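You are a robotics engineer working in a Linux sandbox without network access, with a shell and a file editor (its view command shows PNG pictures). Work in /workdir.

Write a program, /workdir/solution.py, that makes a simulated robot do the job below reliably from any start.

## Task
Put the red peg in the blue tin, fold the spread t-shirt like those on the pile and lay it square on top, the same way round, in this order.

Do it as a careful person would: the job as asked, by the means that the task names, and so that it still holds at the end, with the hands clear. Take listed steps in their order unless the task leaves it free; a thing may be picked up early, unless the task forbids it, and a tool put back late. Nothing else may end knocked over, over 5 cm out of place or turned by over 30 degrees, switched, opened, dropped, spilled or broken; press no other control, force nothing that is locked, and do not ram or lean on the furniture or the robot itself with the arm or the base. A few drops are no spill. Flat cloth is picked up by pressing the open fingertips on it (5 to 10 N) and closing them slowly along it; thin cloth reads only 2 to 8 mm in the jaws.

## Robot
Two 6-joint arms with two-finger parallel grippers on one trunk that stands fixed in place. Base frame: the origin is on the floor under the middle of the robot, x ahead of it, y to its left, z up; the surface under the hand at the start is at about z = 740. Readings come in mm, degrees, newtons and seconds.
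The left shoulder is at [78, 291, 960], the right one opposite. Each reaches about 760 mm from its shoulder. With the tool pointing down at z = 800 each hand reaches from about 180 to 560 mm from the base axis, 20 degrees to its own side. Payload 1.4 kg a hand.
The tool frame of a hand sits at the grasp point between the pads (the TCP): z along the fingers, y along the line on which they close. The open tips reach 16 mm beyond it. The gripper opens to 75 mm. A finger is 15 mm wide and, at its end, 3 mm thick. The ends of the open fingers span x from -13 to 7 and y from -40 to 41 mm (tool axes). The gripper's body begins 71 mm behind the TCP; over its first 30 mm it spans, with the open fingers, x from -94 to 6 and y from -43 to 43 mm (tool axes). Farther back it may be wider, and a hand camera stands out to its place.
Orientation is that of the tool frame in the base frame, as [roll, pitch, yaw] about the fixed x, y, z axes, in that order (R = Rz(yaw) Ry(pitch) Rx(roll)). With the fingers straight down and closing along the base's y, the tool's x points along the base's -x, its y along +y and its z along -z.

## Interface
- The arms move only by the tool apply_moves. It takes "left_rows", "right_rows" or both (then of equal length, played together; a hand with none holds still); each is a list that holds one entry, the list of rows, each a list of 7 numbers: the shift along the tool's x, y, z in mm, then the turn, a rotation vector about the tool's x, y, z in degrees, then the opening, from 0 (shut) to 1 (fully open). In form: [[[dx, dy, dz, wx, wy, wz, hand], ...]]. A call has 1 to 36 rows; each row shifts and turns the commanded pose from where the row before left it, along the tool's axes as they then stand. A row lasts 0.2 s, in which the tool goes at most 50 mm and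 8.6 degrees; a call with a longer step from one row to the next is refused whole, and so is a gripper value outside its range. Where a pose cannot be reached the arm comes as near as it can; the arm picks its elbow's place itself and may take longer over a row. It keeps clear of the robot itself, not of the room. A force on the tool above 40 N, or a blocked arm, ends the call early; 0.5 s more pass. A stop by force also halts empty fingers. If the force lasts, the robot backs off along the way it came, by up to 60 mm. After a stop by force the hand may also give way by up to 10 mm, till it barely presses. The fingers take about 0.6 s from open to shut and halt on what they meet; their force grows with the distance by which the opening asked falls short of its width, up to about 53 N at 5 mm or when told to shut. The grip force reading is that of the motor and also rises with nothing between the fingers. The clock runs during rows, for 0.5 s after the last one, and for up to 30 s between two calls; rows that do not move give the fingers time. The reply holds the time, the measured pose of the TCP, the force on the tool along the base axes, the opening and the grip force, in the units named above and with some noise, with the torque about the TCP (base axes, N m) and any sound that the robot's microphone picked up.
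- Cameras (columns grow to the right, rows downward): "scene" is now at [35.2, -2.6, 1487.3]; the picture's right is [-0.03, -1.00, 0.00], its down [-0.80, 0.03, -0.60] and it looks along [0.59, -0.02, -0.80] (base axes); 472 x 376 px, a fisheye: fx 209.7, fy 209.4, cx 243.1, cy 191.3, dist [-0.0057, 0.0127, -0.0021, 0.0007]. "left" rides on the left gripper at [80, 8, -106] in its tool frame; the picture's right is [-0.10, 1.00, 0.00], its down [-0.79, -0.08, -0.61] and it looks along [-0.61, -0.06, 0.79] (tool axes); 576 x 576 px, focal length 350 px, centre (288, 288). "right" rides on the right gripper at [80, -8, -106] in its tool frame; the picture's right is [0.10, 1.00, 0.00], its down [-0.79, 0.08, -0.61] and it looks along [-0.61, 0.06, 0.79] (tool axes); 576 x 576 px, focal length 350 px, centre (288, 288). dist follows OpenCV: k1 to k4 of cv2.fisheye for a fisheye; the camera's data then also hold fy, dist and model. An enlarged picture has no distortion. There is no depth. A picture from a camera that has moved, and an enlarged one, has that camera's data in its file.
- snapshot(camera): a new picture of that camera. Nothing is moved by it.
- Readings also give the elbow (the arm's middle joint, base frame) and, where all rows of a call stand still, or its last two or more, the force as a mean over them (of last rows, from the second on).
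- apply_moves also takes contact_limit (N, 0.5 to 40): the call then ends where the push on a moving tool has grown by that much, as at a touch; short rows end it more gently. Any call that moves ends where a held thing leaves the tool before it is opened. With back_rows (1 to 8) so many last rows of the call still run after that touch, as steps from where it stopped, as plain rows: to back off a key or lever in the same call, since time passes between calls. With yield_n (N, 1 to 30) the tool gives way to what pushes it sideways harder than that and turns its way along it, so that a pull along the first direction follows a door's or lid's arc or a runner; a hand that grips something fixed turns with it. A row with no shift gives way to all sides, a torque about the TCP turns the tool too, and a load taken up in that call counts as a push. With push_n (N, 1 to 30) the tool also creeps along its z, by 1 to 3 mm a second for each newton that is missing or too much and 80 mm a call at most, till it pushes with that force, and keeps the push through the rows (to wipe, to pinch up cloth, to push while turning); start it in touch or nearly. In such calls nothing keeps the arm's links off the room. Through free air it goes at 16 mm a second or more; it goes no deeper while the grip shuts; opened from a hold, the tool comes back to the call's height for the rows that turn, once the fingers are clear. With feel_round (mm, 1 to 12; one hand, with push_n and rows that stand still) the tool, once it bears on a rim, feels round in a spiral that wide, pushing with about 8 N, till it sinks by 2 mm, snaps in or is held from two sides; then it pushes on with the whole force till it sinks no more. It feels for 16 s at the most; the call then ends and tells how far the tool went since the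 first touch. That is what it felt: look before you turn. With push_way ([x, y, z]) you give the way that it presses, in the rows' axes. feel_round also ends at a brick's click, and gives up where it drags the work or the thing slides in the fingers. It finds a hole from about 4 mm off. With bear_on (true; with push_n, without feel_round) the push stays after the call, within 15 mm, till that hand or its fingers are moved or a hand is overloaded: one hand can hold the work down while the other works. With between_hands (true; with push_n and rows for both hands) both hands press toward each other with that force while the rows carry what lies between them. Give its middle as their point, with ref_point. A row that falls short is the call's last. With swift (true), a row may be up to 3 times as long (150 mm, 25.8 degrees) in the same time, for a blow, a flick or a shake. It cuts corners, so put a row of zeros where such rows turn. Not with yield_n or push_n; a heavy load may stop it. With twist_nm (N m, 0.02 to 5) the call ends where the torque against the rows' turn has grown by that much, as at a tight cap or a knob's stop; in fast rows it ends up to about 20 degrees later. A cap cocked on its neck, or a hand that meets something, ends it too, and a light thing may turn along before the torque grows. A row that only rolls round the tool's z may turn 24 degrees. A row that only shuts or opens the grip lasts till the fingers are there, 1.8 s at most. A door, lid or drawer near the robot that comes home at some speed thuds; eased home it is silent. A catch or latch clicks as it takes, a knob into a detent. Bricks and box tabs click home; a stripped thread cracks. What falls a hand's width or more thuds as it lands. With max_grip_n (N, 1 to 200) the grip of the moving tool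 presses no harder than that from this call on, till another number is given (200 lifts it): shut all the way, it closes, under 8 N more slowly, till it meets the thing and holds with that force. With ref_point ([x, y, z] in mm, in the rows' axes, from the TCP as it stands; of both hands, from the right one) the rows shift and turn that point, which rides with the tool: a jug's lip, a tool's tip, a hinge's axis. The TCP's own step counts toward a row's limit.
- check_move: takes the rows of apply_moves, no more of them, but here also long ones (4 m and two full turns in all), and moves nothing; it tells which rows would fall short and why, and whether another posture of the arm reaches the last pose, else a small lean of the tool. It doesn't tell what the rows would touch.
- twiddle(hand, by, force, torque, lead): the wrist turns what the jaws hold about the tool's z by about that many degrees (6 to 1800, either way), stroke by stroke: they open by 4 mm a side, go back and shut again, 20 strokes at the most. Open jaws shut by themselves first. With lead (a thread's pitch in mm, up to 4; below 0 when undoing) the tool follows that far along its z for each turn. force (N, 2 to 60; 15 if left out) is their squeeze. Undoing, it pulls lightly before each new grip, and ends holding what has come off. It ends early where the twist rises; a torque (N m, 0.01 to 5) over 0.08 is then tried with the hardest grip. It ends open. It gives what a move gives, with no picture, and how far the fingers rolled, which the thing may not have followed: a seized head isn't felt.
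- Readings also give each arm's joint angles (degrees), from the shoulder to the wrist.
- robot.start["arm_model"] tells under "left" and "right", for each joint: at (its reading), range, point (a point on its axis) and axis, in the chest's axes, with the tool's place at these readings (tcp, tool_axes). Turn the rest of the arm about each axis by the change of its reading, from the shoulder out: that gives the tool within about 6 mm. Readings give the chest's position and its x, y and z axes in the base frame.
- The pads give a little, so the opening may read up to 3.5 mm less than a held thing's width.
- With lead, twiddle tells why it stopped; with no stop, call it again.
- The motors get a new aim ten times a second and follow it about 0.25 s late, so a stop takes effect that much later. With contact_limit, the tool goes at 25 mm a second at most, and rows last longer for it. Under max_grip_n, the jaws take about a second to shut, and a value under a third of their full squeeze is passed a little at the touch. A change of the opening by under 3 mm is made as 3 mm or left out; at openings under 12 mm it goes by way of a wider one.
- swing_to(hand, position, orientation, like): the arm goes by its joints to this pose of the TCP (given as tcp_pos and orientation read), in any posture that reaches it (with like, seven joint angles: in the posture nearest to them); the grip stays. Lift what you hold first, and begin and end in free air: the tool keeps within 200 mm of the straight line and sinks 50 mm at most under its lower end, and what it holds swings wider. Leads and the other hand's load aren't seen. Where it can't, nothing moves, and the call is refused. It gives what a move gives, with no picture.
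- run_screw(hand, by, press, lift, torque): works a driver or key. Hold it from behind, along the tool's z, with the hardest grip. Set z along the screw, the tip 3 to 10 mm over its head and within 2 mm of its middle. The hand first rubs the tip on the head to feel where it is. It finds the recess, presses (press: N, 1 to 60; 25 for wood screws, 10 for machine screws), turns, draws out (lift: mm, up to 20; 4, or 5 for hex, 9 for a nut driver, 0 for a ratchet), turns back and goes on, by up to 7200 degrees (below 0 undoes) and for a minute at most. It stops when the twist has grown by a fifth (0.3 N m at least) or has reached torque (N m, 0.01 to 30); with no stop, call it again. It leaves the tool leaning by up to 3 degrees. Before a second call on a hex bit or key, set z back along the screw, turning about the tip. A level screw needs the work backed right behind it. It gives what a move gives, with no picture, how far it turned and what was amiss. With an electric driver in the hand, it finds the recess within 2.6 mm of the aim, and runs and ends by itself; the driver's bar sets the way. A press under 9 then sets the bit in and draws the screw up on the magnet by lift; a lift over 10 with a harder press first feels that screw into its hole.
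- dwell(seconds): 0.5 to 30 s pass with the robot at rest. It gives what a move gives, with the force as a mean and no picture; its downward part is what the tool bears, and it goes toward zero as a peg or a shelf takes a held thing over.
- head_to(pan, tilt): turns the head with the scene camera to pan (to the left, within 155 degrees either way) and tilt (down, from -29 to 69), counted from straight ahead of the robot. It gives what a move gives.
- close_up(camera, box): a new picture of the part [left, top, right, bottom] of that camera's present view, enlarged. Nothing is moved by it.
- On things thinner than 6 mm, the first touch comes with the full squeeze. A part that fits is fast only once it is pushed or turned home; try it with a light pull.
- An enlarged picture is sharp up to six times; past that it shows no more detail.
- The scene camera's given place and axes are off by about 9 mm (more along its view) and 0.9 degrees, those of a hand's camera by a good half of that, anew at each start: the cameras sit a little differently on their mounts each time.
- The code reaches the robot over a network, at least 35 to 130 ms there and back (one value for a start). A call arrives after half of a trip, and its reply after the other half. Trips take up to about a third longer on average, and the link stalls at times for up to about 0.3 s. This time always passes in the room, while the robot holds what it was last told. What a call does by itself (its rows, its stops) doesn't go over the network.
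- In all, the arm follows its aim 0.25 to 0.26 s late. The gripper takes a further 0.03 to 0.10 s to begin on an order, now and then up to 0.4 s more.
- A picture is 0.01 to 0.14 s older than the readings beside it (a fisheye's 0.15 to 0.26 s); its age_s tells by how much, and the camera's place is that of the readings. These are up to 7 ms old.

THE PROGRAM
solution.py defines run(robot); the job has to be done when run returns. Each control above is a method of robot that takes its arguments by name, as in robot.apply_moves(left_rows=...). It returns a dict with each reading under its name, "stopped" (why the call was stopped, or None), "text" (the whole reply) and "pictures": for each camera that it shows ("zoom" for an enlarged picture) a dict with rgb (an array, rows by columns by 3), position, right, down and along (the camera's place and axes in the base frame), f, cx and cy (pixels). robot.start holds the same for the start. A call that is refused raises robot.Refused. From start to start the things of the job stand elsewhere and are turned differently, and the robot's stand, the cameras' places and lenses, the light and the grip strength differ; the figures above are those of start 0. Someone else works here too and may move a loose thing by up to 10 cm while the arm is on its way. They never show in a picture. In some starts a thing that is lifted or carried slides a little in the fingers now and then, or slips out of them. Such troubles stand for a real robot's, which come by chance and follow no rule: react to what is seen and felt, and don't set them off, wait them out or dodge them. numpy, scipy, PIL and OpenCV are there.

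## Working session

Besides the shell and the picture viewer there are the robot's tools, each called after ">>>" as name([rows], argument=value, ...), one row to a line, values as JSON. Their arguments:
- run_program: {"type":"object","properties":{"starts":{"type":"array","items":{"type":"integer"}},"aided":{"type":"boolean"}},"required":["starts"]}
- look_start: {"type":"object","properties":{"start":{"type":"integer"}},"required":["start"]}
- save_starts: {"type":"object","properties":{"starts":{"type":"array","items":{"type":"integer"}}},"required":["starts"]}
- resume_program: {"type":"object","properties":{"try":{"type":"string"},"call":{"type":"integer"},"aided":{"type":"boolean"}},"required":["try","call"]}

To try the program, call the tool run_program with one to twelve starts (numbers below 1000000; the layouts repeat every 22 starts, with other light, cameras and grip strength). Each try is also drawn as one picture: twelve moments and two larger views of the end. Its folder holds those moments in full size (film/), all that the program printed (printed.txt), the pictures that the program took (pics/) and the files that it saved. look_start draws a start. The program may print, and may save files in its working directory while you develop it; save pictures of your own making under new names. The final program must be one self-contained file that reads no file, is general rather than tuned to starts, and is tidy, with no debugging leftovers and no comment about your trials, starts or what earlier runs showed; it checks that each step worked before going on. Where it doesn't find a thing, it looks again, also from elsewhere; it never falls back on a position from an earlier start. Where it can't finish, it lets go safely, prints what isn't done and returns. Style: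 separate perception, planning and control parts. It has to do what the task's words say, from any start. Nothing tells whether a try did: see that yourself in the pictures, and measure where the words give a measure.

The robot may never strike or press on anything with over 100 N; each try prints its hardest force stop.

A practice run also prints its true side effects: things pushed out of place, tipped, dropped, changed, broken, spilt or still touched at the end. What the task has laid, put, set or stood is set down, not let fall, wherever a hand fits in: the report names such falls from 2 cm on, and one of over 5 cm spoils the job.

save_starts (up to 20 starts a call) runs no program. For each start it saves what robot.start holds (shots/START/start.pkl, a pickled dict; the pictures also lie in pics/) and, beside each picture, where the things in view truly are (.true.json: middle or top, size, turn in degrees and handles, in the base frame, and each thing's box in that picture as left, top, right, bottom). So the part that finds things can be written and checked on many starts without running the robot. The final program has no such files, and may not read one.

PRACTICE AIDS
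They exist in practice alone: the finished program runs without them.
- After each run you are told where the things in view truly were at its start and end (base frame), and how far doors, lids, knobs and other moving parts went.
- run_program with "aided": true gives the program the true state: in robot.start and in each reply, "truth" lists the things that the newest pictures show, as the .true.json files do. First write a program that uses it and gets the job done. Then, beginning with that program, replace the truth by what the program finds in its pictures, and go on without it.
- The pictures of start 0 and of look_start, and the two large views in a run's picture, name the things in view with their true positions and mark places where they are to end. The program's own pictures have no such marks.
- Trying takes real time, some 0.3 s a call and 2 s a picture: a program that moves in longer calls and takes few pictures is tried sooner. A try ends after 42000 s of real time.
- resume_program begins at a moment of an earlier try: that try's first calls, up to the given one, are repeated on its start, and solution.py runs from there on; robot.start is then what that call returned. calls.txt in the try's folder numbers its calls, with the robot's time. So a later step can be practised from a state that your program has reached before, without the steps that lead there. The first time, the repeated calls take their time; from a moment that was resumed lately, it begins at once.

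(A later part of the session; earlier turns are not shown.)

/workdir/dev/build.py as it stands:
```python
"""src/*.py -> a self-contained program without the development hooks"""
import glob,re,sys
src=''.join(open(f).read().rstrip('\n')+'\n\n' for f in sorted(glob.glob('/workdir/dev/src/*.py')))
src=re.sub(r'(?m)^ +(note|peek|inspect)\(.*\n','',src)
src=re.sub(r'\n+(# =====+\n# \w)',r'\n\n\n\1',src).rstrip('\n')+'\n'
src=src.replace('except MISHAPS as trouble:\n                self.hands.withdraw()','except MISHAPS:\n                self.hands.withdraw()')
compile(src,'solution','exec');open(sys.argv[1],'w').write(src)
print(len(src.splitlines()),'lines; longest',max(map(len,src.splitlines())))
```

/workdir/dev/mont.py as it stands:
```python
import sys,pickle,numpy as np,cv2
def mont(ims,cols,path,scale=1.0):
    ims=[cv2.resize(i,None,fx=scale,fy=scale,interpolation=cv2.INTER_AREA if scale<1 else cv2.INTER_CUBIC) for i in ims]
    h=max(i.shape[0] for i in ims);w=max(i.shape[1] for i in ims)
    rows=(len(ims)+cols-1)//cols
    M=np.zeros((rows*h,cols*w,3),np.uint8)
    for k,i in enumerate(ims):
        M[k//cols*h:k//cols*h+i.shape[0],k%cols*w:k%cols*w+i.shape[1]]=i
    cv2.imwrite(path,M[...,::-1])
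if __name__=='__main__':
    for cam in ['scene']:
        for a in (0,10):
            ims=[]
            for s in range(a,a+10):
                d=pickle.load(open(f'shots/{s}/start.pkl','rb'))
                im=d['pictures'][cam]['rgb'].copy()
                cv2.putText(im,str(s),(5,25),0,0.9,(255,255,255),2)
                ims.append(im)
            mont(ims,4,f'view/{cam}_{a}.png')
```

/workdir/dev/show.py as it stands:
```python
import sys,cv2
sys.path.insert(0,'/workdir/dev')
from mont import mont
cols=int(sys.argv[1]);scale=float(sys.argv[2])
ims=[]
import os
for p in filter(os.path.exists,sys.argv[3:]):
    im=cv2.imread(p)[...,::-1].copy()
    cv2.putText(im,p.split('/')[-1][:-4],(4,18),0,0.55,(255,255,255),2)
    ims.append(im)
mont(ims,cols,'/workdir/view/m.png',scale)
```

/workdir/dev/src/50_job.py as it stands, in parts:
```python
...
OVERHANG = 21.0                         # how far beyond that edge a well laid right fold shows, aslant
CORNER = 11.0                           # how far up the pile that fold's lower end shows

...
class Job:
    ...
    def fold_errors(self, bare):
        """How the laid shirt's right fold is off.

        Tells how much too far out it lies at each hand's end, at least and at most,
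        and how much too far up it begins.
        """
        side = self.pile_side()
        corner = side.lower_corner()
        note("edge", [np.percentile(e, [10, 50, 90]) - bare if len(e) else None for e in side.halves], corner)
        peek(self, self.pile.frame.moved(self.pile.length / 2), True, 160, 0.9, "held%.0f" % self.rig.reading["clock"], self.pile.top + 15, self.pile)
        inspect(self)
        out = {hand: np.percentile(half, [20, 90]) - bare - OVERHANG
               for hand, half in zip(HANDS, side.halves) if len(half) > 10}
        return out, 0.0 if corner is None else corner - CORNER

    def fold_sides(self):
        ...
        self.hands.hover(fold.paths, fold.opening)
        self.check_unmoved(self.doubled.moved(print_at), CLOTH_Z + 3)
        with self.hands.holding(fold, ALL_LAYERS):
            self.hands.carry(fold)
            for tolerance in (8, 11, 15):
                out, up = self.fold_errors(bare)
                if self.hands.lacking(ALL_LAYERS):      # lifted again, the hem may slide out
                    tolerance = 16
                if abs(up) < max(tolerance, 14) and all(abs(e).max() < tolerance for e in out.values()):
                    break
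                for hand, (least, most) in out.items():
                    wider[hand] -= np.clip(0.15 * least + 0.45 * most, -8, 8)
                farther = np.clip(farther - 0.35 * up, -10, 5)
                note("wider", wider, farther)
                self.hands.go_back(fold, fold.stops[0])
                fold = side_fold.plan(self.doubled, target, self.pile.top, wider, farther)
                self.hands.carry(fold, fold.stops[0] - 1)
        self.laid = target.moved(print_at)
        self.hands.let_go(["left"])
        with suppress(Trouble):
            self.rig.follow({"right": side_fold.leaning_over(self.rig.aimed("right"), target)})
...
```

```bash
cd /workdir; for d in runs/044_* runs/042_*; do echo -n "${d#runs/} : "; grep -E " edge | wider " $d/log.txt | grep -v TRUE | sed -E 's/.* edge .*\) ([-0-9.None]+)$/c=\1/; s/.* wider \{(.*)\} (.*)/[\1 f=\2]/' | tr '\n' ' '; echo; done; sed -n 300,400p dev/src/30_planning.py
```

```text
044_start429 : c=12.6 [l:-7.0 r:-2.70 f=-0.55] c=-2.42 [l:-10.2 r:1.20 f=4.1] c=-1.42 c=-1.42 c=-3.4 
044_start494 : c=26.8 [l:-1.35 r:-4.0 f=-5.5] c=3.8 c=5.8 c=5.8 
044_start514 : c=27.7 [l:-2.76 r:-0.60 f=-5.8] c=-3.3 [l:-6.4 r:2.55 f=-0.83] c=4.7 c=3.7 c=2.68 
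044_start516 : c=13.0 [l:-2.88 r:-5.1 f=-0.71] c=-5.0 [l:-10.8 r:-6.9 f=4.9] c=23.0 c=25.0 c=22.0 
044_start519 : c=-0.27 [l:8.0 r:6.8 f=3.9] c=2.73 [l:16.0 r:13.9 f=5.0] c=22.7 c=23.7 c=19.7 
044_start524 : c=3.2 c=2.19 c=-1.81 
044_start540 : c=17.0 c=16.0 c=11.0 
044_start545 : c=4.9 c=7.9 c=6.9 
044_start575 : c=-2.81 c=-2.81 c=-3.8 
044_start577 : c=-0.01 [l:1.95 r:6.6 f=3.9] c=0.99 c=-0.01 c=-5.0 
044_start582 : c=4.9 c=5.9 c=4.9 
044_start583 : c=11.3 [l:-4.3 r:-3.2 f=-0.09] c=11.3 [l:-2.40 r:2.85 f=-0.18] c=4.3 c=8.3 c=5.3 
042_start429 : c=29.5 [l:-0.90 r:1.20 f=-7.5] c=0.53 [l:-8.4 r:2.25 f=-4.9] c=1.53 c=4.5 c=3.5 
042_start434 : c=-1.79 c=0.21 c=1.21 
042_start470 : c=10.8 [l:-0.45 r:3.9 f=-0.99] c=-1.16 [l:-5.9 r:6.2 f=2.21] c=3.8 c=5.8 c=5.8 
042_start472 : c=8.8 [l:3.6 r:4.8 f=-0.30] c=-1.15 c=-0.15 c=-0.15 
042_start492 : c=18.4 [l:-3.8 r:2.10 f=-3.6] c=0.40 [l:-9.9 r:1.05 f=-0.98] c=2.40 c=4.4 c=3.4 
042_start494 : c=14.3 [l:-1.20 r:3.3 f=-2.20] c=10.3 [l:-7.5 r:3.3 f=-3.00] c=8.3 c=8.3 c=8.3 
042_start517 : c=24.1 [l:-1.20 r:3.5 f=-5.7] c=-5.9 [l:-9.2 r:3.3 f=-0.80] c=1.15 [l:-17.1 r:6.6 f=1.60] c=-0.85 c=-2.85 
042_start522 : c=15.8 [l:-4.3 r:0.60 f=-2.74] c=21.8 [l:-9.8 r:2.55 f=-7.6] c=7.8 c=8.8 c=4.8 
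042_start533 : c=20.1 [l:3.1 r:3.8 f=-4.2] c=13.1 c=14.1 c=14.1 
042_start540 : c=32.7 [l:-4.2 r:-3.2 f=-8.7] c=7.7 [l:-12.2 r:-4.2 f=-8.6] c=5.7 [l:-19.4 r:-0.15 f=-7.8] c=4.7 c=3.7 
042_start545 : c=29.0 [l:-2.10 r:0.00 f=-7.4] c=11.0 [l:-9.3 r:-1.05 f=-8.4] c=7.0 c=7.0 c=5.0 
042_start547 : c=18.4 [l:-6.2 r:1.35 f=-3.6] c=16.4 [l:-9.2 r:5.8 f=-6.6] c=17.4 c=19.4 c=18.4 

    The hands pinch both ends of the left fold line and lift the shirt. They lay its right
    side down, turn back, and lay the chest over it and over the left side, which hangs ahead.
    """

    OPENING = 52.0      # wide enough to gather all layers
    INSET = {"left": 20.0, "right": 28.0}       # of the pinches from the cloth's ends
    OFFSET = {"left": 4.0, "right": 6.0}        # of the pinches, to the left of the fold line
    PLEAT = {"left": 13.0, "right": 29.0}       # how far inside the left fold the fingertips end
    PITCH = {"left": 25.0, "right": 5.0}
    BEYOND = {"left": 1.0, "right": 9.0}        # how far past the pile's right edge the hands turn back
    TRAILING = 49.0     # their height there, less the width of the chest that they still have to lay
    # Drawn aslant, the right side's lower end trails straight: at these rows the hands are so far
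    # toward the collar, and so much more for each mm by which that side is to lie farther up.
    SKEW_ROWS, SKEW, SKEW_GAIN = (3, 11, 13, 22), np.array([-10, 6, 6, 0]), np.array([3, 1, 1, 0])
    STRETCH = 8.0       # by which the hands aim farther apart than the cloth allows
    RELEASE = 18.0      # the fingertips' height when they let go
    SPRING = 2.0        # by which the cloth moves toward the collar as they do
    LEAN, LAST_LEAN = 35.0, 50.0

    def __init__(self, arms, shirt, length, width, tin):
        self.arms, self.half, self.tin = arms, width / 2, tin
        self.hanging = shirt.half_span + 35
        far_end = min(length - shirt.shoulder_drop(self.half), shirt.length - length - HalfFold.BEND)
        self.pinches = {hand: (u, self.half + self.OFFSET[hand]) for hand, u in (
            ("left", self.INSET["left"]), ("right", far_end - self.INSET["right"]))}
        # A long loose end beyond the right pinch flares out, so that hand ends farther in.
        flare = {"left": 0, "right": 0.5 * max(length - self.pinches["right"][0] - 60, 0)}
        self.ends = {hand: self.half - self.PLEAT[hand] - flare[hand] for hand in HANDS}

    def laying(self, hand, wider=0.0):
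        """(v, height) of the fingertips over the pile, for a right fold so much farther out.

        They come down till the whole right side touches, and draw it along, so that it trails
        flat. Where they leave it sets the right fold.
        """
        end, out = self.ends[hand], -self.half - self.BEYOND[hand] - 1.3 * wider
        height = self.half + end + self.TRAILING + 0.4 * wider
        bends = {0: (out + 217, self.hanging + end), 7: (out + 71, height + 6), 11: (out, height),
                 13: (out + 16, height - 56), 23: (end - 18, self.RELEASE + 22), 24: (end, self.RELEASE)}
        return np.stack([np.interp(np.arange(25), list(bends), values) for values in zip(*bends.values())], 1)

    def pinch_strain(self, pieces, top):
        tin = self.tin._replace(radius=self.tin.radius + 17)    # the shirt never lands quite as planned
        floors = {"left": TABLE_Z, "right": top - 20}           # the right hand leans over the pile
        return paired_strain(self.arms, {
            hand: dict(tips=pieces.point(u, v + 10), yaws=pieces.heading, tin=tin, floor=floors[hand],
                       pitch=(self.PITCH[hand], 30), roll=(0, LEVEL))
            for hand, (u, v) in self.pinches.items()})

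    def lay_strain(self, piles, top):
        def way(hand, row):
            v, height = self.laying(hand, wider=8)[row]       # with reach to spare
            return dict(tips=piles.point(self.pinches[hand][0], v, top + height), yaws=piles.heading,
                        floor=top - 20, pitch=(self.PITCH[hand], 35), roll=(-self.LEAN / 2, 70))

        return sum(paired_strain(self.arms, {hand: way(hand, row) for hand in HANDS}) for row in (0, 11, -1))

    def plan(self, piece, target, top, wider, farther):
        """From the pinches on the shirt in the frame piece, until it lies in the frame target."""
        near, far = (at[0] for at in self.pinches.values())
        target = target.moved(-self.SPRING)
        first = self.laying("right")[0]
        carried, height = lift_and_carry(piece.moved(0, self.half), target.moved(0, first[0]),
                                         top + first[1] - CLOTH_Z, (near + far) / 2)
        ways = {}
        for hand, u in (("left", near - self.STRETCH / 2), ("right", far + self.STRETCH / 2)):
            v, over = self.laying(hand, wider[hand]).T
            skew = np.interp(np.arange(len(v)), self.SKEW_ROWS, self.SKEW + farther * self.SKEW_GAIN)
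            tips = np.r_[carried.point(u, 0, CLOTH_Z + height), target.point(u + skew, v, top + over)]
            tips[:6] += np.linspace(1, 0, 6)[:, None] * (piece.point(*self.pinches[hand]) - tips[0])
            last = len(height)
            tips[last - 4:last] += np.linspace(0.25, 1, 4)[:, None] * (tips[last] - tips[last - 1])
            wish = -self.LEAN * np.r_[0 * height, np.linspace(0.3, 1, len(v))]
            over_table = np.arange(len(tips)) < (last if hand == "left" else 0)
            ways[hand] = dict(tips=tips, yaws=np.r_[carried.heading, np.full(len(v), target.heading)],
                              pitch=(self.PITCH[hand], 25), stiffness=(0.08, 0.004), tin=self.tin,
                              roll=(wish, np.r_[LEVEL, np.full(len(tips) - 1, 40)]),
                              floor=np.where(over_table, TABLE_Z, top - 20))
        return Fold(self.OPENING, paired_paths(self.arms, ways), len(height) + np.array([0, 3, 6, 13, 22]))

    def leaning_over(self, pose, target):
        """The path on which the right hand tips its pleat of cloth over to the left."""
        goal = hand_pose(self.arms["right"], pose.tip, target.heading, floor=pose.tip[2] - 40,
                         pitch=(self.PITCH["right"], 25), roll=(-self.LAST_LEAN, 10))
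        shares = np.linspace(0, 1, 9)[1:, None]
        return Pose(pose.tip + 0 * shares, turn(shares * turn_vector(goal.axes @ pose.axes.T)) @ pose.axes)


def plan_pats(arm, pile):
    """Poses in which the open fingertips press the folds of a shirt on this pile flat."""
    middle, side = pile.frame.moved(pile.length / 2), pile.width / 2 - 21
    tips = middle.point([-55, -55, 45, 45], side * np.array([-1, 1, 1, -1]), pile.top + 8)
    return [hand_pose(arm, tip, middle.heading + 90, pitch=(0, 15), roll=(0, LEVEL), floor=pile.top)
            for tip in tips]


def depth_in(slab, frames, points):
    """How deep sets of points reach into a slab that lies in each of these frames."""
    offset = points[..., None, :, :2] - frames.moved(slab.length / 2).origin[:, None]
    u, v = (abs(dot(offset, toward(frames.heading + a)[:, None, :2])) for a in (0, 90))
```

```bash
cd /workdir; python3 dev/show.py 3 1 runs/044_start519/held*.png runs/044_start516/held*.png; grep -n "class RightSide" -A48 dev/src/20_perception.py
```

```text
242:class RightSide:
243-    """How far right of a slab's middle line cloth ends, wherever it borders on the bare table."""
244-
245-    def __init__(self, view, slab):
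246-        half, middle = 170, slab.frame.moved(slab.length / 2)
247-        cloth, table = (view.from_above(mask, middle, slab.top, half, 1)[:, :half] > 0.5
248-                        for mask in (view.cloth, grown(view.table, 9)))
249-        first, rows = np.argmax(cloth, 1), np.arange(len(cloth))
250-        seen = cloth.any(1) & table[rows, first]
251-        self.u, self.reach = rows[seen] - half + slab.length / 2, half - first[seen]
252-        # the same along its lower and along its upper half
253-        self.halves = [self.reach[abs(self.u / slab.length - share) < 0.16] for share in (0.25, 0.75)]
254-
255-    def lower_corner(self):
256-        """How far up the slab this side begins, or None where that is hidden."""
257-        beside = self.reach[(self.u > 50) & (self.u < 100)]
258-        if len(beside) < 10:
259-            return None
260-        corner = self.u[self.reach > np.median(beside) - 10].min()
261-        return corner if np.any((self.u < corner) & (self.u > corner - 25)) else None
262-
263-
264-def measure_slab(view, motif, top):
265-    """The folded shirt whose print lies in the frame motif."""
266-    border = border_round(view, motif.point(0, 0, top))
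267-    u, v = motif.local(view.on_level(border, top - 11)).T
268-    beside = (u > 0.5 * u.min()) & (u < 0.7 * u.max())
269-    width = np.median(v[beside & (v > 0)]) - np.median(v[beside & (v < 0)])
270-    print_at = -np.median(u[(u < 0) & (abs(v) < 0.35 * width)])
271-    return Slab(motif.moved(-print_at), print_at + u.max(), width, top, print_at)
272-
273-
274-def find_print(view, border):
275-    """The pixel at the middle of the print that lies within a border of cloth."""
276-    inside = cv2.fillPoly(np.zeros(view.cloth.shape, np.uint8), [np.int32(border)], 1) > 0
277-    depth = cv2.distanceTransform(np.uint8(inside & ~view.cloth), cv2.DIST_L2, 5)
278-    cores = blobs(depth > max(0.4 * depth.max(), 2))
279-    if not cores:
280-        raise Trouble("the spread shirt's print is not to be seen")
281-    return centroid_of(cores[0])
282-
283-
284-def crossing(sights):
285-    """The point nearest to the rays through one pixel in each of several views."""
286-    rays = [unit(view.axes @ view.rays(pixel)) for view, pixel in sights]
287-    across = [np.eye(3) - np.outer(ray, ray) for ray in rays]
288-    return np.linalg.solve(sum(across), sum(a @ view.origin for a, (view, _) in zip(across, sights)))
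289-
290-
```

View /workdir/view/m.png

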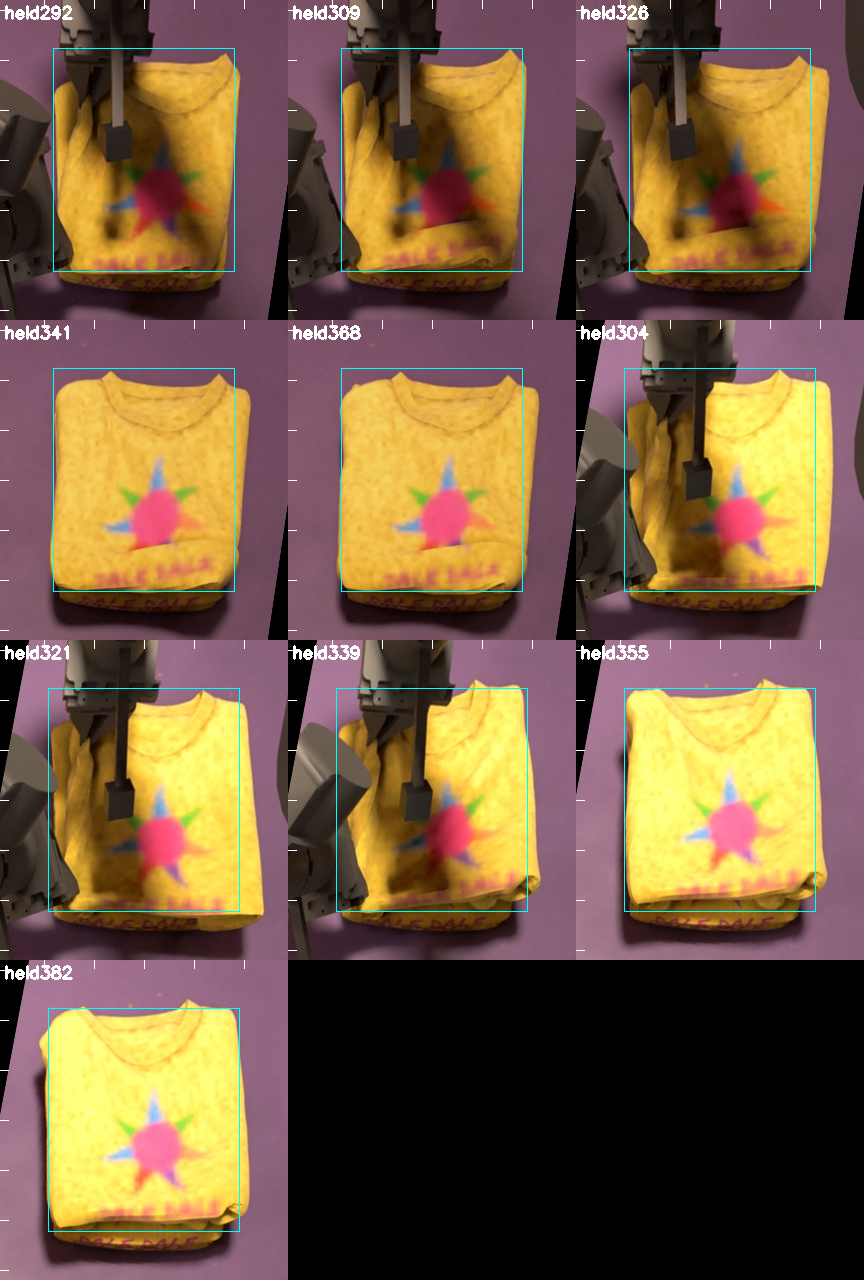

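```bash
cd /workdir; mkdir -p dev/old13; cp dev/src/* dev/old13/
python3 - <<'E'
p='dev/src/50_job.py';s=open(p).read()
s=s.replace("CORNER = 11.0                           # how far up the pile that fold's lower end shows","CORNER = (0.0, 12.0)                    # how far up the pile that fold's lower end may show")
s=s.replace("return out, 0.0 if corner is None else corner - CORNER","return out, 0.0 if corner is None else corner - np.clip(corner, *CORNER)")
s=s.replace("if abs(up) < max(tolerance, 14) and all(abs(e).max() < tolerance for e in out.values()):","if abs(up) < 8 and all(abs(error).max() < tolerance for error in out.values()):")
s=s.replace("farther = np.clip(farther - 0.35 * up, -10, 5)","farther = np.clip(farther - 0.4 * up, -10, 3)")
open(p,'w').write(s)
E
diff -r dev/old13 dev/src; python3 dev/build.py dev/built_v5.py; cp dev/built_v5.py solution.py; grep -nE "note\(|peek\(|inspect\(|truth|open\(|imwrite" solution.py; python3 -c "import ast;ast.parse(open('solution.py').read())"; python3 -m pyflakes solution.py 2>&1 | head; diff dev/built_v3.py solution.py
```

```text
diff -r dev/old13/50_job.py dev/src/50_job.py
16c16
< CORNER = 11.0                           # how far up the pile that fold's lower end shows
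---
> CORNER = (0.0, 12.0)                    # how far up the pile that fold's lower end may show
318c318
<         return out, 0.0 if corner is None else corner - CORNER
---
>         return out, 0.0 if corner is None else corner - np.clip(corner, *CORNER)
341c341
<                 if abs(up) < max(tolerance, 14) and all(abs(e).max() < tolerance for e in out.values()):
---
>                 if abs(up) < 8 and all(abs(error).max() < tolerance for error in out.values()):
345c345
<                 farther = np.clip(farther - 0.35 * up, -10, 5)
---
>                 farther = np.clip(farther - 0.4 * up, -10, 3)
1916 lines; longest 110
python3.13: No module named pyflakes
984c984
<     SKEW_ROWS, SKEW, SKEW_GAIN = (3, 11, 13, 22), np.array([-24, 8, 8, 0]), np.array([3, 1, 1, 0])
---
>     SKEW_ROWS, SKEW, SKEW_GAIN = (3, 11, 13, 22), np.array([-10, 6, 6, 0]), np.array([3, 1, 1, 0])
1562c1562
< CORNER = 8.0                            # how far up the pile that fold's lower end shows
---
> CORNER = (0.0, 12.0)                    # how far up the pile that fold's lower end may show
1846c1846
<         return out, 0.0 if corner is None else corner - CORNER
---
>         return out, 0.0 if corner is None else corner - np.clip(corner, *CORNER)
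1867c1867
<                 if abs(up) < tolerance + 8 and all(abs(error).max() < tolerance for error in out.values()):
---
>                 if abs(up) < 8 and all(abs(error).max() < tolerance for error in out.values()):
1871c1871
<                 farther = np.clip(farther - 0.35 * up, -8, 7)
---
>                 farther = np.clip(farther - 0.4 * up, -10, 3)
```

>>> run_program(starts=[585,586,587,588,589,590,591,592,593,594,595,596])

```text
start 585: the program ran to its end; ended at 454 s after 251 calls; force stops 0; side effects: none; picture: runs/045_start585/film.png
truly, at the start (base frame, mm): red peg middle [329.0, 74.0, 748.0], turned 1.0 degrees; blue tin inside top [595.0, 268.0, 744.0], turned -19.0 degrees; yellow t-shirt middle [501.0, -139.0, 742.0], its own corners (two of the hem, then the upper outer ends) [[253.0, 2.0, 742.0], [288.0, -329.0, 742.0], [642.0, -378.0, 743.0], [589.0, 124.0, 743.0]], the middle of its top edge [703.0, -118.0, 742.0], 100% lying open; blue tin middle [595.0, 268.0, 763.0], turned -109.0 degrees
truly, at the end (base frame, mm): red peg middle [594.0, 272.0, 752.0], turned -1.0 degrees; blue tin inside top [595.0, 268.0, 744.0], turned -19.0 degrees; yellow t-shirt middle [414.0, -518.0, 791.0], its own corners (two of the hem, then the upper outer ends) [[525.0, -525.0, 783.0], [473.0, -520.0, 783.0], [431.0, -459.0, 783.0], [440.0, -570.0, 791.0]], the middle of its top edge [528.0, -555.0, 783.0], 29% lying open; folded yellow t-shirt middle [438.0, -519.0, 771.0], turned -104.0 degrees; folded yellow t-shirt middle [446.0, -527.0, 750.0], turned -106.0 degrees; blue tin middle [595.0, 268.0, 763.0], turned -109.0 degrees

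start 586: the program ran to its end; ended at 396 s after 234 calls; force stops 0; side effects: none; picture: runs/045_start586/film.png
truly, at the start (base frame, mm): red peg middle [369.0, 2.0, 748.0], turned 13.0 degrees; yellow t-shirt middle [551.0, -189.0, 742.0], its own corners (two of the hem, then the upper outer ends) [[303.0, -48.0, 742.0], [338.0, -379.0, 742.0], [692.0, -428.0, 743.0], [639.0, 74.0, 743.0]], the middle of its top edge [753.0, -168.0, 742.0], 100% lying open; blue tin middle [546.0, 196.0, 763.0], turned -80.0 degrees; folded yellow t-shirt middle [448.0, -543.0, 771.0], turned -84.0 degrees; folded yellow t-shirt middle [461.0, -546.0, 750.0], turned -86.0 degrees
truly, at the end (base frame, mm): red peg middle [545.0, 191.0, 752.0], turned -13.0 degrees; blue tin inside top [546.0, 196.0, 744.0], turned 10.0 degrees; yellow t-shirt middle [445.0, -548.0, 792.0], its own corners (two of the hem, then the upper outer ends) [[549.0, -506.0, 783.0], [512.0, -540.0, 783.0], [438.0, -506.0, 783.0], [478.0, -587.0, 791.0]], the middle of its top edge [560.0, -527.0, 785.0], 29% lying open; folded yellow t-shirt middle [458.0, -543.0, 771.0], turned -84.0 degrees; folded yellow t-shirt middle [471.0, -542.0, 750.0], turned -86.0 degrees; blue tin middle [546.0, 196.0, 763.0], turned -80.0 degrees; medium clay pot middle [410.0, 710.0, 1141.0], turned 0.0 degrees

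start 587: the program ran to its end; ended at 362 s after 215 calls; force stops 0; side effects: none; picture: runs/045_start587/film.png
truly, at the start (base frame, mm): red peg middle [462.0, 66.0, 748.0], turned -31.0 degrees; blue tin inside top [515.0, 171.0, 744.0], turned -1.0 degrees; yellow t-shirt middle [551.0, -189.0, 742.0], its own corners (two of the hem, then the upper outer ends) [[303.0, -48.0, 742.0], [338.0, -379.0, 742.0], [692.0, -428.0, 743.0], [639.0, 74.0, 743.0]], the middle of its top edge [753.0, -168.0, 742.0], 100% lying open; blue tin middle [515.0, 171.0, 763.0], turned -91.0 degrees
truly, at the end (base frame, mm): red peg middle [516.0, 173.0, 752.0], turned -15.0 degrees; blue tin inside top [515.0, 171.0, 744.0], turned -1.0 degrees; yellow t-shirt middle [482.0, -575.0, 793.0], its own corners (two of the hem, then the upper outer ends) [[593.0, -541.0, 783.0], [561.0, -592.0, 783.0], [514.0, -534.0, 783.0], [502.0, -607.0, 791.0]], the middle of its top edge [594.0, -584.0, 784.0], 29% lying open; blue tin middle [515.0, 171.0, 763.0], turned -91.0 degrees; folded yellow t-shirt middle [489.0, -576.0, 771.0], turned -93.0 degrees; folded yellow t-shirt middle [499.0, -581.0, 750.0], turned -95.0 degrees; medium clay pot middle [410.0, 710.0, 1141.0], turned 0.0 degrees

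start 588: the program ran to its end; ended at 413 s after 241 calls; force stops 0; side effects: none; picture: runs/045_start588/film.png
truly, at the start (base frame, mm): red peg middle [341.0, 29.0, 748.0], turned -34.0 degrees; yellow t-shirt middle [501.0, -189.0, 742.0], its own corners (two of the hem, then the upper outer ends) [[253.0, -48.0, 742.0], [288.0, -379.0, 742.0], [642.0, -428.0, 743.0], [589.0, 74.0, 743.0]], the middle of its top edge [703.0, -168.0, 742.0], 100% lying open; blue tin middle [567.0, 178.0, 763.0], turned -75.0 degrees
truly, at the end (base frame, mm): red peg middle [561.0, 178.0, 752.0], turned -10.0 degrees; blue tin inside top [567.0, 178.0, 744.0], turned 15.0 degrees; yellow t-shirt middle [514.0, -581.0, 792.0], its own corners (two of the hem, then the upper outer ends) [[590.0, -503.0, 783.0], [569.0, -541.0, 783.0], [482.0, -537.0, 783.0], [561.0, -593.0, 796.0]], the middle of its top edge [618.0, -526.0, 783.0], 29% lying open; blue tin middle [567.0, 178.0, 763.0], turned -75.0 degrees; medium clay pot middle [360.0, 710.0, 1141.0], turned 0.0 degrees; folded yellow t-shirt middle [525.0, -575.0, 771.0], turned -60.0 degrees; folded yellow t-shirt middle [531.0, -578.0, 750.0], turned -59.0 degrees

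start 589: the program ran to its end; ended at 412 s after 236 calls; force stops 0; side effects: none; picture: runs/045_start589/film.png
truly, at the start (base frame, mm): red peg middle [473.0, -33.0, 748.0], turned -41.0 degrees; blue tin inside top [501.0, 151.0, 744.0], turned -16.0 degrees; yellow t-shirt middle [551.0, -239.0, 742.0], its own corners (two of the hem, then the upper outer ends) [[303.0, -98.0, 742.0], [338.0, -429.0, 742.0], [692.0, -478.0, 743.0], [639.0, 24.0, 743.0]], the middle of its top edge [753.0, -218.0, 742.0], 100% lying open; blue tin middle [501.0, 151.0, 763.0], turned -106.0 degrees
truly, at the end (base frame, mm): red peg middle [501.0, 151.0, 752.0], turned -17.0 degrees; blue tin inside top [501.0, 151.0, 744.0], turned -16.0 degrees; yellow t-shirt middle [465.0, -618.0, 792.0], its own corners (two of the hem, then the upper outer ends) [[571.0, -560.0, 783.0], [502.0, -599.0, 785.0], [460.0, -570.0, 783.0], [516.0, -650.0, 791.0]], the middle of its top edge [588.0, -599.0, 783.0], 30% lying open; blue tin middle [501.0, 151.0, 763.0], turned -106.0 degrees; medium clay pot middle [410.0, 660.0, 1141.0], turned 0.0 degrees; folded yellow t-shirt middle [487.0, -608.0, 771.0], turned -79.0 degrees; folded yellow t-shirt middle [498.0, -606.0, 750.0], turned -80.0 degrees; large clay pot middle [-22.0, 660.0, 870.0], turned 0.0 degrees

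start 590: the program ran to its end; ended at 390 s after 225 calls; force stops 0; side effects: none; picture: runs/045_start590/film.png
truly, at the start (base frame, mm): red peg middle [373.0, 135.0, 748.0], turned 14.0 degrees; blue tin inside top [386.0, 256.0, 744.0], turned -5.0 degrees; yellow t-shirt middle [551.0, -89.0, 742.0], its own corners (two of the hem, then the upper outer ends) [[303.0, 52.0, 742.0], [338.0, -279.0, 742.0], [692.0, -328.0, 743.0], [639.0, 174.0, 743.0]], the middle of its top edge [753.0, -68.0, 742.0], 100% lying open; blue tin middle [386.0, 256.0, 763.0], turned -95.0 degrees
truly, at the end (base frame, mm): red peg middle [386.0, 255.0, 752.0], turned -8.0 degrees; blue tin inside top [386.0, 256.0, 744.0], turned -5.0 degrees; yellow t-shirt middle [509.0, -468.0, 792.0], its own corners (two of the hem, then the upper outer ends) [[619.0, -456.0, 783.0], [574.0, -490.0, 783.0], [518.0, -425.0, 783.0], [522.0, -508.0, 791.0]], the middle of its top edge [625.0, -488.0, 783.0], 30% lying open; blue tin middle [386.0, 256.0, 763.0], turned -95.0 degrees; folded yellow t-shirt middle [519.0, -470.0, 771.0], turned -102.0 degrees; folded yellow t-shirt middle [527.0, -479.0, 750.0], turned -103.0 degrees

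start 591: the program ran to its end; ended at 395 s after 234 calls; force stops 0; side effects: none; picture: runs/045_start591/film.png
truly, at the start (base frame, mm): red peg middle [480.0, -3.0, 748.0], turned -6.0 degrees; blue tin inside top [497.0, 200.0, 744.0], turned 40.0 degrees; yellow t-shirt middle [551.0, -189.0, 742.0], its own corners (two of the hem, then the upper outer ends) [[303.0, -48.0, 742.0], [338.0, -379.0, 742.0], [692.0, -428.0, 743.0], [639.0, 74.0, 743.0]], the middle of its top edge [753.0, -168.0, 742.0], 100% lying open; blue tin middle [497.0, 200.0, 763.0], turned -50.0 degrees
truly, at the end (base frame, mm): red peg middle [498.0, 200.0, 752.0], turned -14.0 degrees; blue tin inside top [497.0, 200.0, 744.0], turned 40.0 degrees; yellow t-shirt middle [440.0, -556.0, 793.0], its own corners (two of the hem, then the upper outer ends) [[529.0, -503.0, 783.0], [493.0, -533.0, 783.0], [438.0, -508.0, 783.0], [485.0, -581.0, 789.0]], the middle of its top edge [560.0, -519.0, 783.0], 31% lying open; blue tin middle [497.0, 200.0, 763.0], turned -50.0 degrees; folded yellow t-shirt middle [460.0, -545.0, 771.0], turned -73.0 degrees; folded yellow t-shirt middle [473.0, -541.0, 750.0], turned -75.0 degrees; medium clay pot middle [410.0, 710.0, 1141.0], turned 0.0 degrees

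start 592: the program ran to its end; ended at 386 s after 218 calls; force stops 0; side effects: none; picture: runs/045_start592/film.png
truly, at the start (base frame, mm): red peg middle [543.0, 296.0, 748.0], turned -9.0 degrees; blue tin inside top [354.0, 242.0, 744.0], turned -19.0 degrees; yellow t-shirt middle [501.0, -39.0, 742.0], its own corners (two of the hem, then the upper outer ends) [[253.0, 102.0, 742.0], [288.0, -229.0, 742.0], [642.0, -278.0, 743.0], [589.0, 224.0, 743.0]], the middle of its top edge [703.0, -18.0, 742.0], 100% lying open; blue tin middle [354.0, 242.0, 763.0], turned -109.0 degrees; medium clay pot middle [360.0, 860.0, 1141.0], turned 0.0 degrees
truly, at the end (base frame, mm): red peg middle [351.0, 242.0, 752.0], turned -9.0 degrees; blue tin inside top [354.0, 242.0, 744.0], turned -19.0 degrees; yellow t-shirt middle [431.0, -405.0, 792.0], its own corners (two of the hem, then the upper outer ends) [[518.0, -365.0, 783.0], [520.0, -395.0, 783.0], [422.0, -370.0, 782.0], [465.0, -431.0, 792.0]], the middle of its top edge [541.0, -382.0, 786.0], 29% lying open; blue tin middle [354.0, 242.0, 763.0], turned -109.0 degrees; folded yellow t-shirt middle [443.0, -405.0, 771.0], turned -76.0 degrees; folded yellow t-shirt middle [456.0, -398.0, 750.0], turned -79.0 degrees

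start 593: the program ran to its end; ended at 459 s after 257 calls; force stops 0; side effects: none; picture: runs/045_start593/film.png
truly, at the start (base frame, mm): red peg middle [445.0, 71.0, 748.0], turned 17.0 degrees; blue tin inside top [524.0, 185.0, 744.0], turned 10.0 degrees; yellow t-shirt middle [501.0, -189.0, 742.0], its own corners (two of the hem, then the upper outer ends) [[253.0, -48.0, 742.0], [288.0, -379.0, 742.0], [642.0, -428.0, 743.0], [589.0, 74.0, 743.0]], the middle of its top edge [703.0, -168.0, 742.0], 100% lying open; blue tin middle [524.0, 185.0, 763.0], turned -80.0 degrees
truly, at the end (base frame, mm): red peg middle [525.0, 184.0, 752.0], turned -11.0 degrees; blue tin inside top [524.0, 185.0, 744.0], turned 10.0 degrees; yellow t-shirt middle [418.0, -593.0, 792.0], its own corners (two of the hem, then the upper outer ends) [[489.0, -505.0, 783.0], [476.0, -564.0, 783.0], [419.0, -560.0, 783.0], [451.0, -601.0, 792.0]], the middle of its top edge [526.0, -547.0, 783.0], 31% lying open; folded yellow t-shirt middle [429.0, -584.0, 771.0], turned -64.0 degrees; blue tin middle [524.0, 185.0, 763.0], turned -80.0 degrees; folded yellow t-shirt middle [445.0, -586.0, 750.0], turned -66.0 degrees; medium clay pot middle [360.0, 710.0, 1141.0], turned 0.0 degrees

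start 594: the program ran to its end; ended at 351 s after 211 calls; force stops 0; side effects: none; picture: runs/045_start594/film.png
truly, at the start (base frame, mm): red peg middle [444.0, 122.0, 748.0], turned 6.0 degrees; blue tin inside top [420.0, 232.0, 744.0], turned -24.0 degrees; yellow t-shirt middle [501.0, -139.0, 742.0], its own corners (two of the hem, then the upper outer ends) [[253.0, 2.0, 742.0], [288.0, -329.0, 742.0], [642.0, -378.0, 743.0], [589.0, 124.0, 743.0]], the middle of its top edge [703.0, -118.0, 742.0], 100% lying open; blue tin middle [420.0, 232.0, 763.0], turned -114.0 degrees
truly, at the end (base frame, mm): red peg middle [420.0, 233.0, 752.0], turned -14.0 degrees; blue tin inside top [420.0, 232.0, 744.0], turned -24.0 degrees; yellow t-shirt middle [392.0, -521.0, 791.0], its own corners (two of the hem, then the upper outer ends) [[499.0, -493.0, 783.0], [466.0, -524.0, 783.0], [398.0, -475.0, 783.0], [416.0, -562.0, 791.0]], the middle of its top edge [509.0, -532.0, 784.0], 29% lying open; blue tin middle [420.0, 232.0, 763.0], turned -114.0 degrees; folded yellow t-shirt middle [413.0, -519.0, 771.0], turned -93.0 degrees; folded yellow t-shirt middle [423.0, -525.0, 750.0], turned -95.0 degrees; medium clay pot middle [360.0, 760.0, 1141.0], turned 0.0 degrees

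start 595: the program ran to its end; ended at 404 s after 242 calls; force stops 0; side effects: none; picture: runs/045_start595/film.png
truly, at the start (base frame, mm): red peg middle [498.0, 79.0, 748.0], turned -12.0 degrees; blue tin inside top [555.0, 174.0, 744.0], turned -8.0 degrees; yellow t-shirt middle [501.0, -189.0, 742.0], its own corners (two of the hem, then the upper outer ends) [[253.0, -48.0, 742.0], [288.0, -379.0, 742.0], [642.0, -428.0, 743.0], [589.0, 74.0, 743.0]], the middle of its top edge [703.0, -168.0, 742.0], 100% lying open; blue tin middle [555.0, 174.0, 763.0], turned -98.0 degrees; folded yellow t-shirt middle [471.0, -564.0, 771.0], turned -74.0 degrees; folded yellow t-shirt middle [484.0, -563.0, 750.0], turned -77.0 degrees
truly, at the end (base frame, mm): red peg middle [554.0, 173.0, 752.0], turned -14.0 degrees; blue tin inside top [555.0, 174.0, 744.0], turned -8.0 degrees; yellow t-shirt middle [466.0, -565.0, 792.0], its own corners (two of the hem, then the upper outer ends) [[557.0, -507.0, 783.0], [514.0, -538.0, 783.0], [466.0, -525.0, 782.0], [514.0, -588.0, 791.0]], the middle of its top edge [587.0, -549.0, 783.0], 30% lying open; folded yellow t-shirt middle [481.0, -562.0, 771.0], turned -74.0 degrees; blue tin middle [555.0, 174.0, 763.0], turned -98.0 degrees; folded yellow t-shirt middle [494.0, -561.0, 750.0], turned -76.0 degrees; medium clay pot middle [360.0, 710.0, 1141.0], turned 0.0 degrees

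start 596: the program ran to its end; ended at 381 s after 220 calls; force stops 0; side effects: none; picture: runs/045_start596/film.png
truly, at the start (base frame, mm): red peg middle [343.0, 83.0, 748.0], turned -46.0 degrees; blue tin inside top [581.0, 235.0, 744.0], turned 19.0 degrees; yellow t-shirt middle [501.0, -139.0, 742.0], its own corners (two of the hem, then the upper outer ends) [[253.0, 2.0, 742.0], [288.0, -329.0, 742.0], [642.0, -378.0, 743.0], [589.0, 124.0, 743.0]], the middle of its top edge [703.0, -118.0, 742.0], 100% lying open; blue tin middle [581.0, 235.0, 763.0], turned -71.0 degrees
truly, at the end (base frame, mm): red peg middle [577.0, 232.0, 752.0], turned -4.0 degrees; blue tin inside top [581.0, 235.0, 744.0], turned 19.0 degrees; yellow t-shirt middle [441.0, -500.0, 792.0], its own corners (two of the hem, then the upper outer ends) [[563.0, -492.0, 783.0], [515.0, -517.0, 783.0], [451.0, -446.0, 783.0], [460.0, -543.0, 791.0]], the middle of its top edge [546.0, -544.0, 785.0], 29% lying open; folded yellow t-shirt middle [456.0, -503.0, 771.0], turned -106.0 degrees; folded yellow t-shirt middle [464.0, -510.0, 750.0], turned -108.0 degrees; blue tin middle [581.0, 235.0, 763.0], turned -71.0 degrees
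```

```bash
cd /workdir; cmp solution.py dev/built_v5.py && echo v5; cat dev/endview.py; for d in runs/045_*; do echo "$d swings $(grep -c swing_to $d/calls.txt) printed: $(cat $d/printed.txt | tr '\n' ' ')"; done
cat > dev/end045.txt <<'E'
585 438 -519 -104 414 -518 528 -555
586 458 -543 -84 445 -548 560 -527
587 489 -576 -93 482 -575 594 -584
588 525 -575 -60 514 -581 618 -526
589 487 -608 -79 465 -618 588 -599
590 519 -470 -102 509 -468 625 -488
591 460 -545 -73 440 -556 560 -519
592 443 -405 -76 431 -405 541 -382
593 429 -584 -64 418 -593 526 -547
594 413 -519 -93 392 -521 509 -532
595 481 -562 -74 466 -565 587 -549
596 456 -503 -106 441 -500 546 -544
E
python3 dev/endview.py 045 dev/end045.txt
```

```text
v5
"""top-down views of the last scene picture of unaided runs, with the true top pile shirt (cyan), from a pasted end truth"""
import sys,glob,re,json,numpy as np,cv2
sys.path.insert(0,'/workdir/dev')
from harness import *
from mont import mont
m=load();ims=[]
for line in open(sys.argv[2]):
    s,px,py,yaw,mx,my,nx,ny=map(float,line.split());d='/workdir/runs/%s_start%d/'%(sys.argv[1],s)
    G=m.Frame(np.array([px,py]),yaw+90);print(int(s),'middle',G.local(np.array([mx,my])).round(),'neck',G.local(np.array([nx,ny])).round())
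    zs=sorted(glob.glob(d+'pics/*_zoom.png'));p=pic(zs[-1][:-4]);v=m.View(p)
    U,V=np.meshgrid(np.arange(170,-170,-1.),np.arange(150,-150,-1.),indexing='ij')
    uv=np.float32(v.pixels(G.point(U,V,800))-.5);rgb=cv2.remap(p['rgb'],uv[...,0],uv[...,1],cv2.INTER_LINEAR)
    cv2.rectangle(rgb,(150-94,170-114),(150+94,170+114),(0,255,255));cv2.putText(rgb,str(int(s)),(4,18),0,.6,(255,255,255),2);ims.append(rgb)
mont(ims,4,'/workdir/view/m.png',1.0)
runs/045_start585 swings 2 printed: 
runs/045_start586 swings 2 printed: 
runs/045_start587 swings 2 printed: 
runs/045_start588 swings 2 printed: 
runs/045_start589 swings 2 printed: 
runs/045_start590 swings 2 printed: 
runs/045_start591 swings 2 printed: 
runs/045_start592 swings 2 printed: 
runs/045_start593 swings 2 printed: 
runs/045_start594 swings 2 printed: 
runs/045_start595 swings 2 printed: 
runs/045_start596 swings 2 printed: 
585 middle [-24.  -5.] neck [ 96. -13.]
586 middle [-13.  -4.] neck [103.   5.]
587 middle [-7.  1.] neck [105.  -2.]
588 middle [-13.   0.] neck [105.  -4.]
589 middle [-24.  -6.] neck [101. -10.]
590 middle [-10.  -0.] neck [107.   4.]
591 middle [-22.  -5.] neck [103.  -4.]
592 middle [-12.   3.] neck [101.  -1.]
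593 middle [-14.  -3.] neck [103.  -9.]
594 middle [-21.  -3.] neck [97. -8.]
595 middle [-15.   1.] neck [105. -17.]
596 middle [-15.  -1.] neck [ 98. -15.]
```

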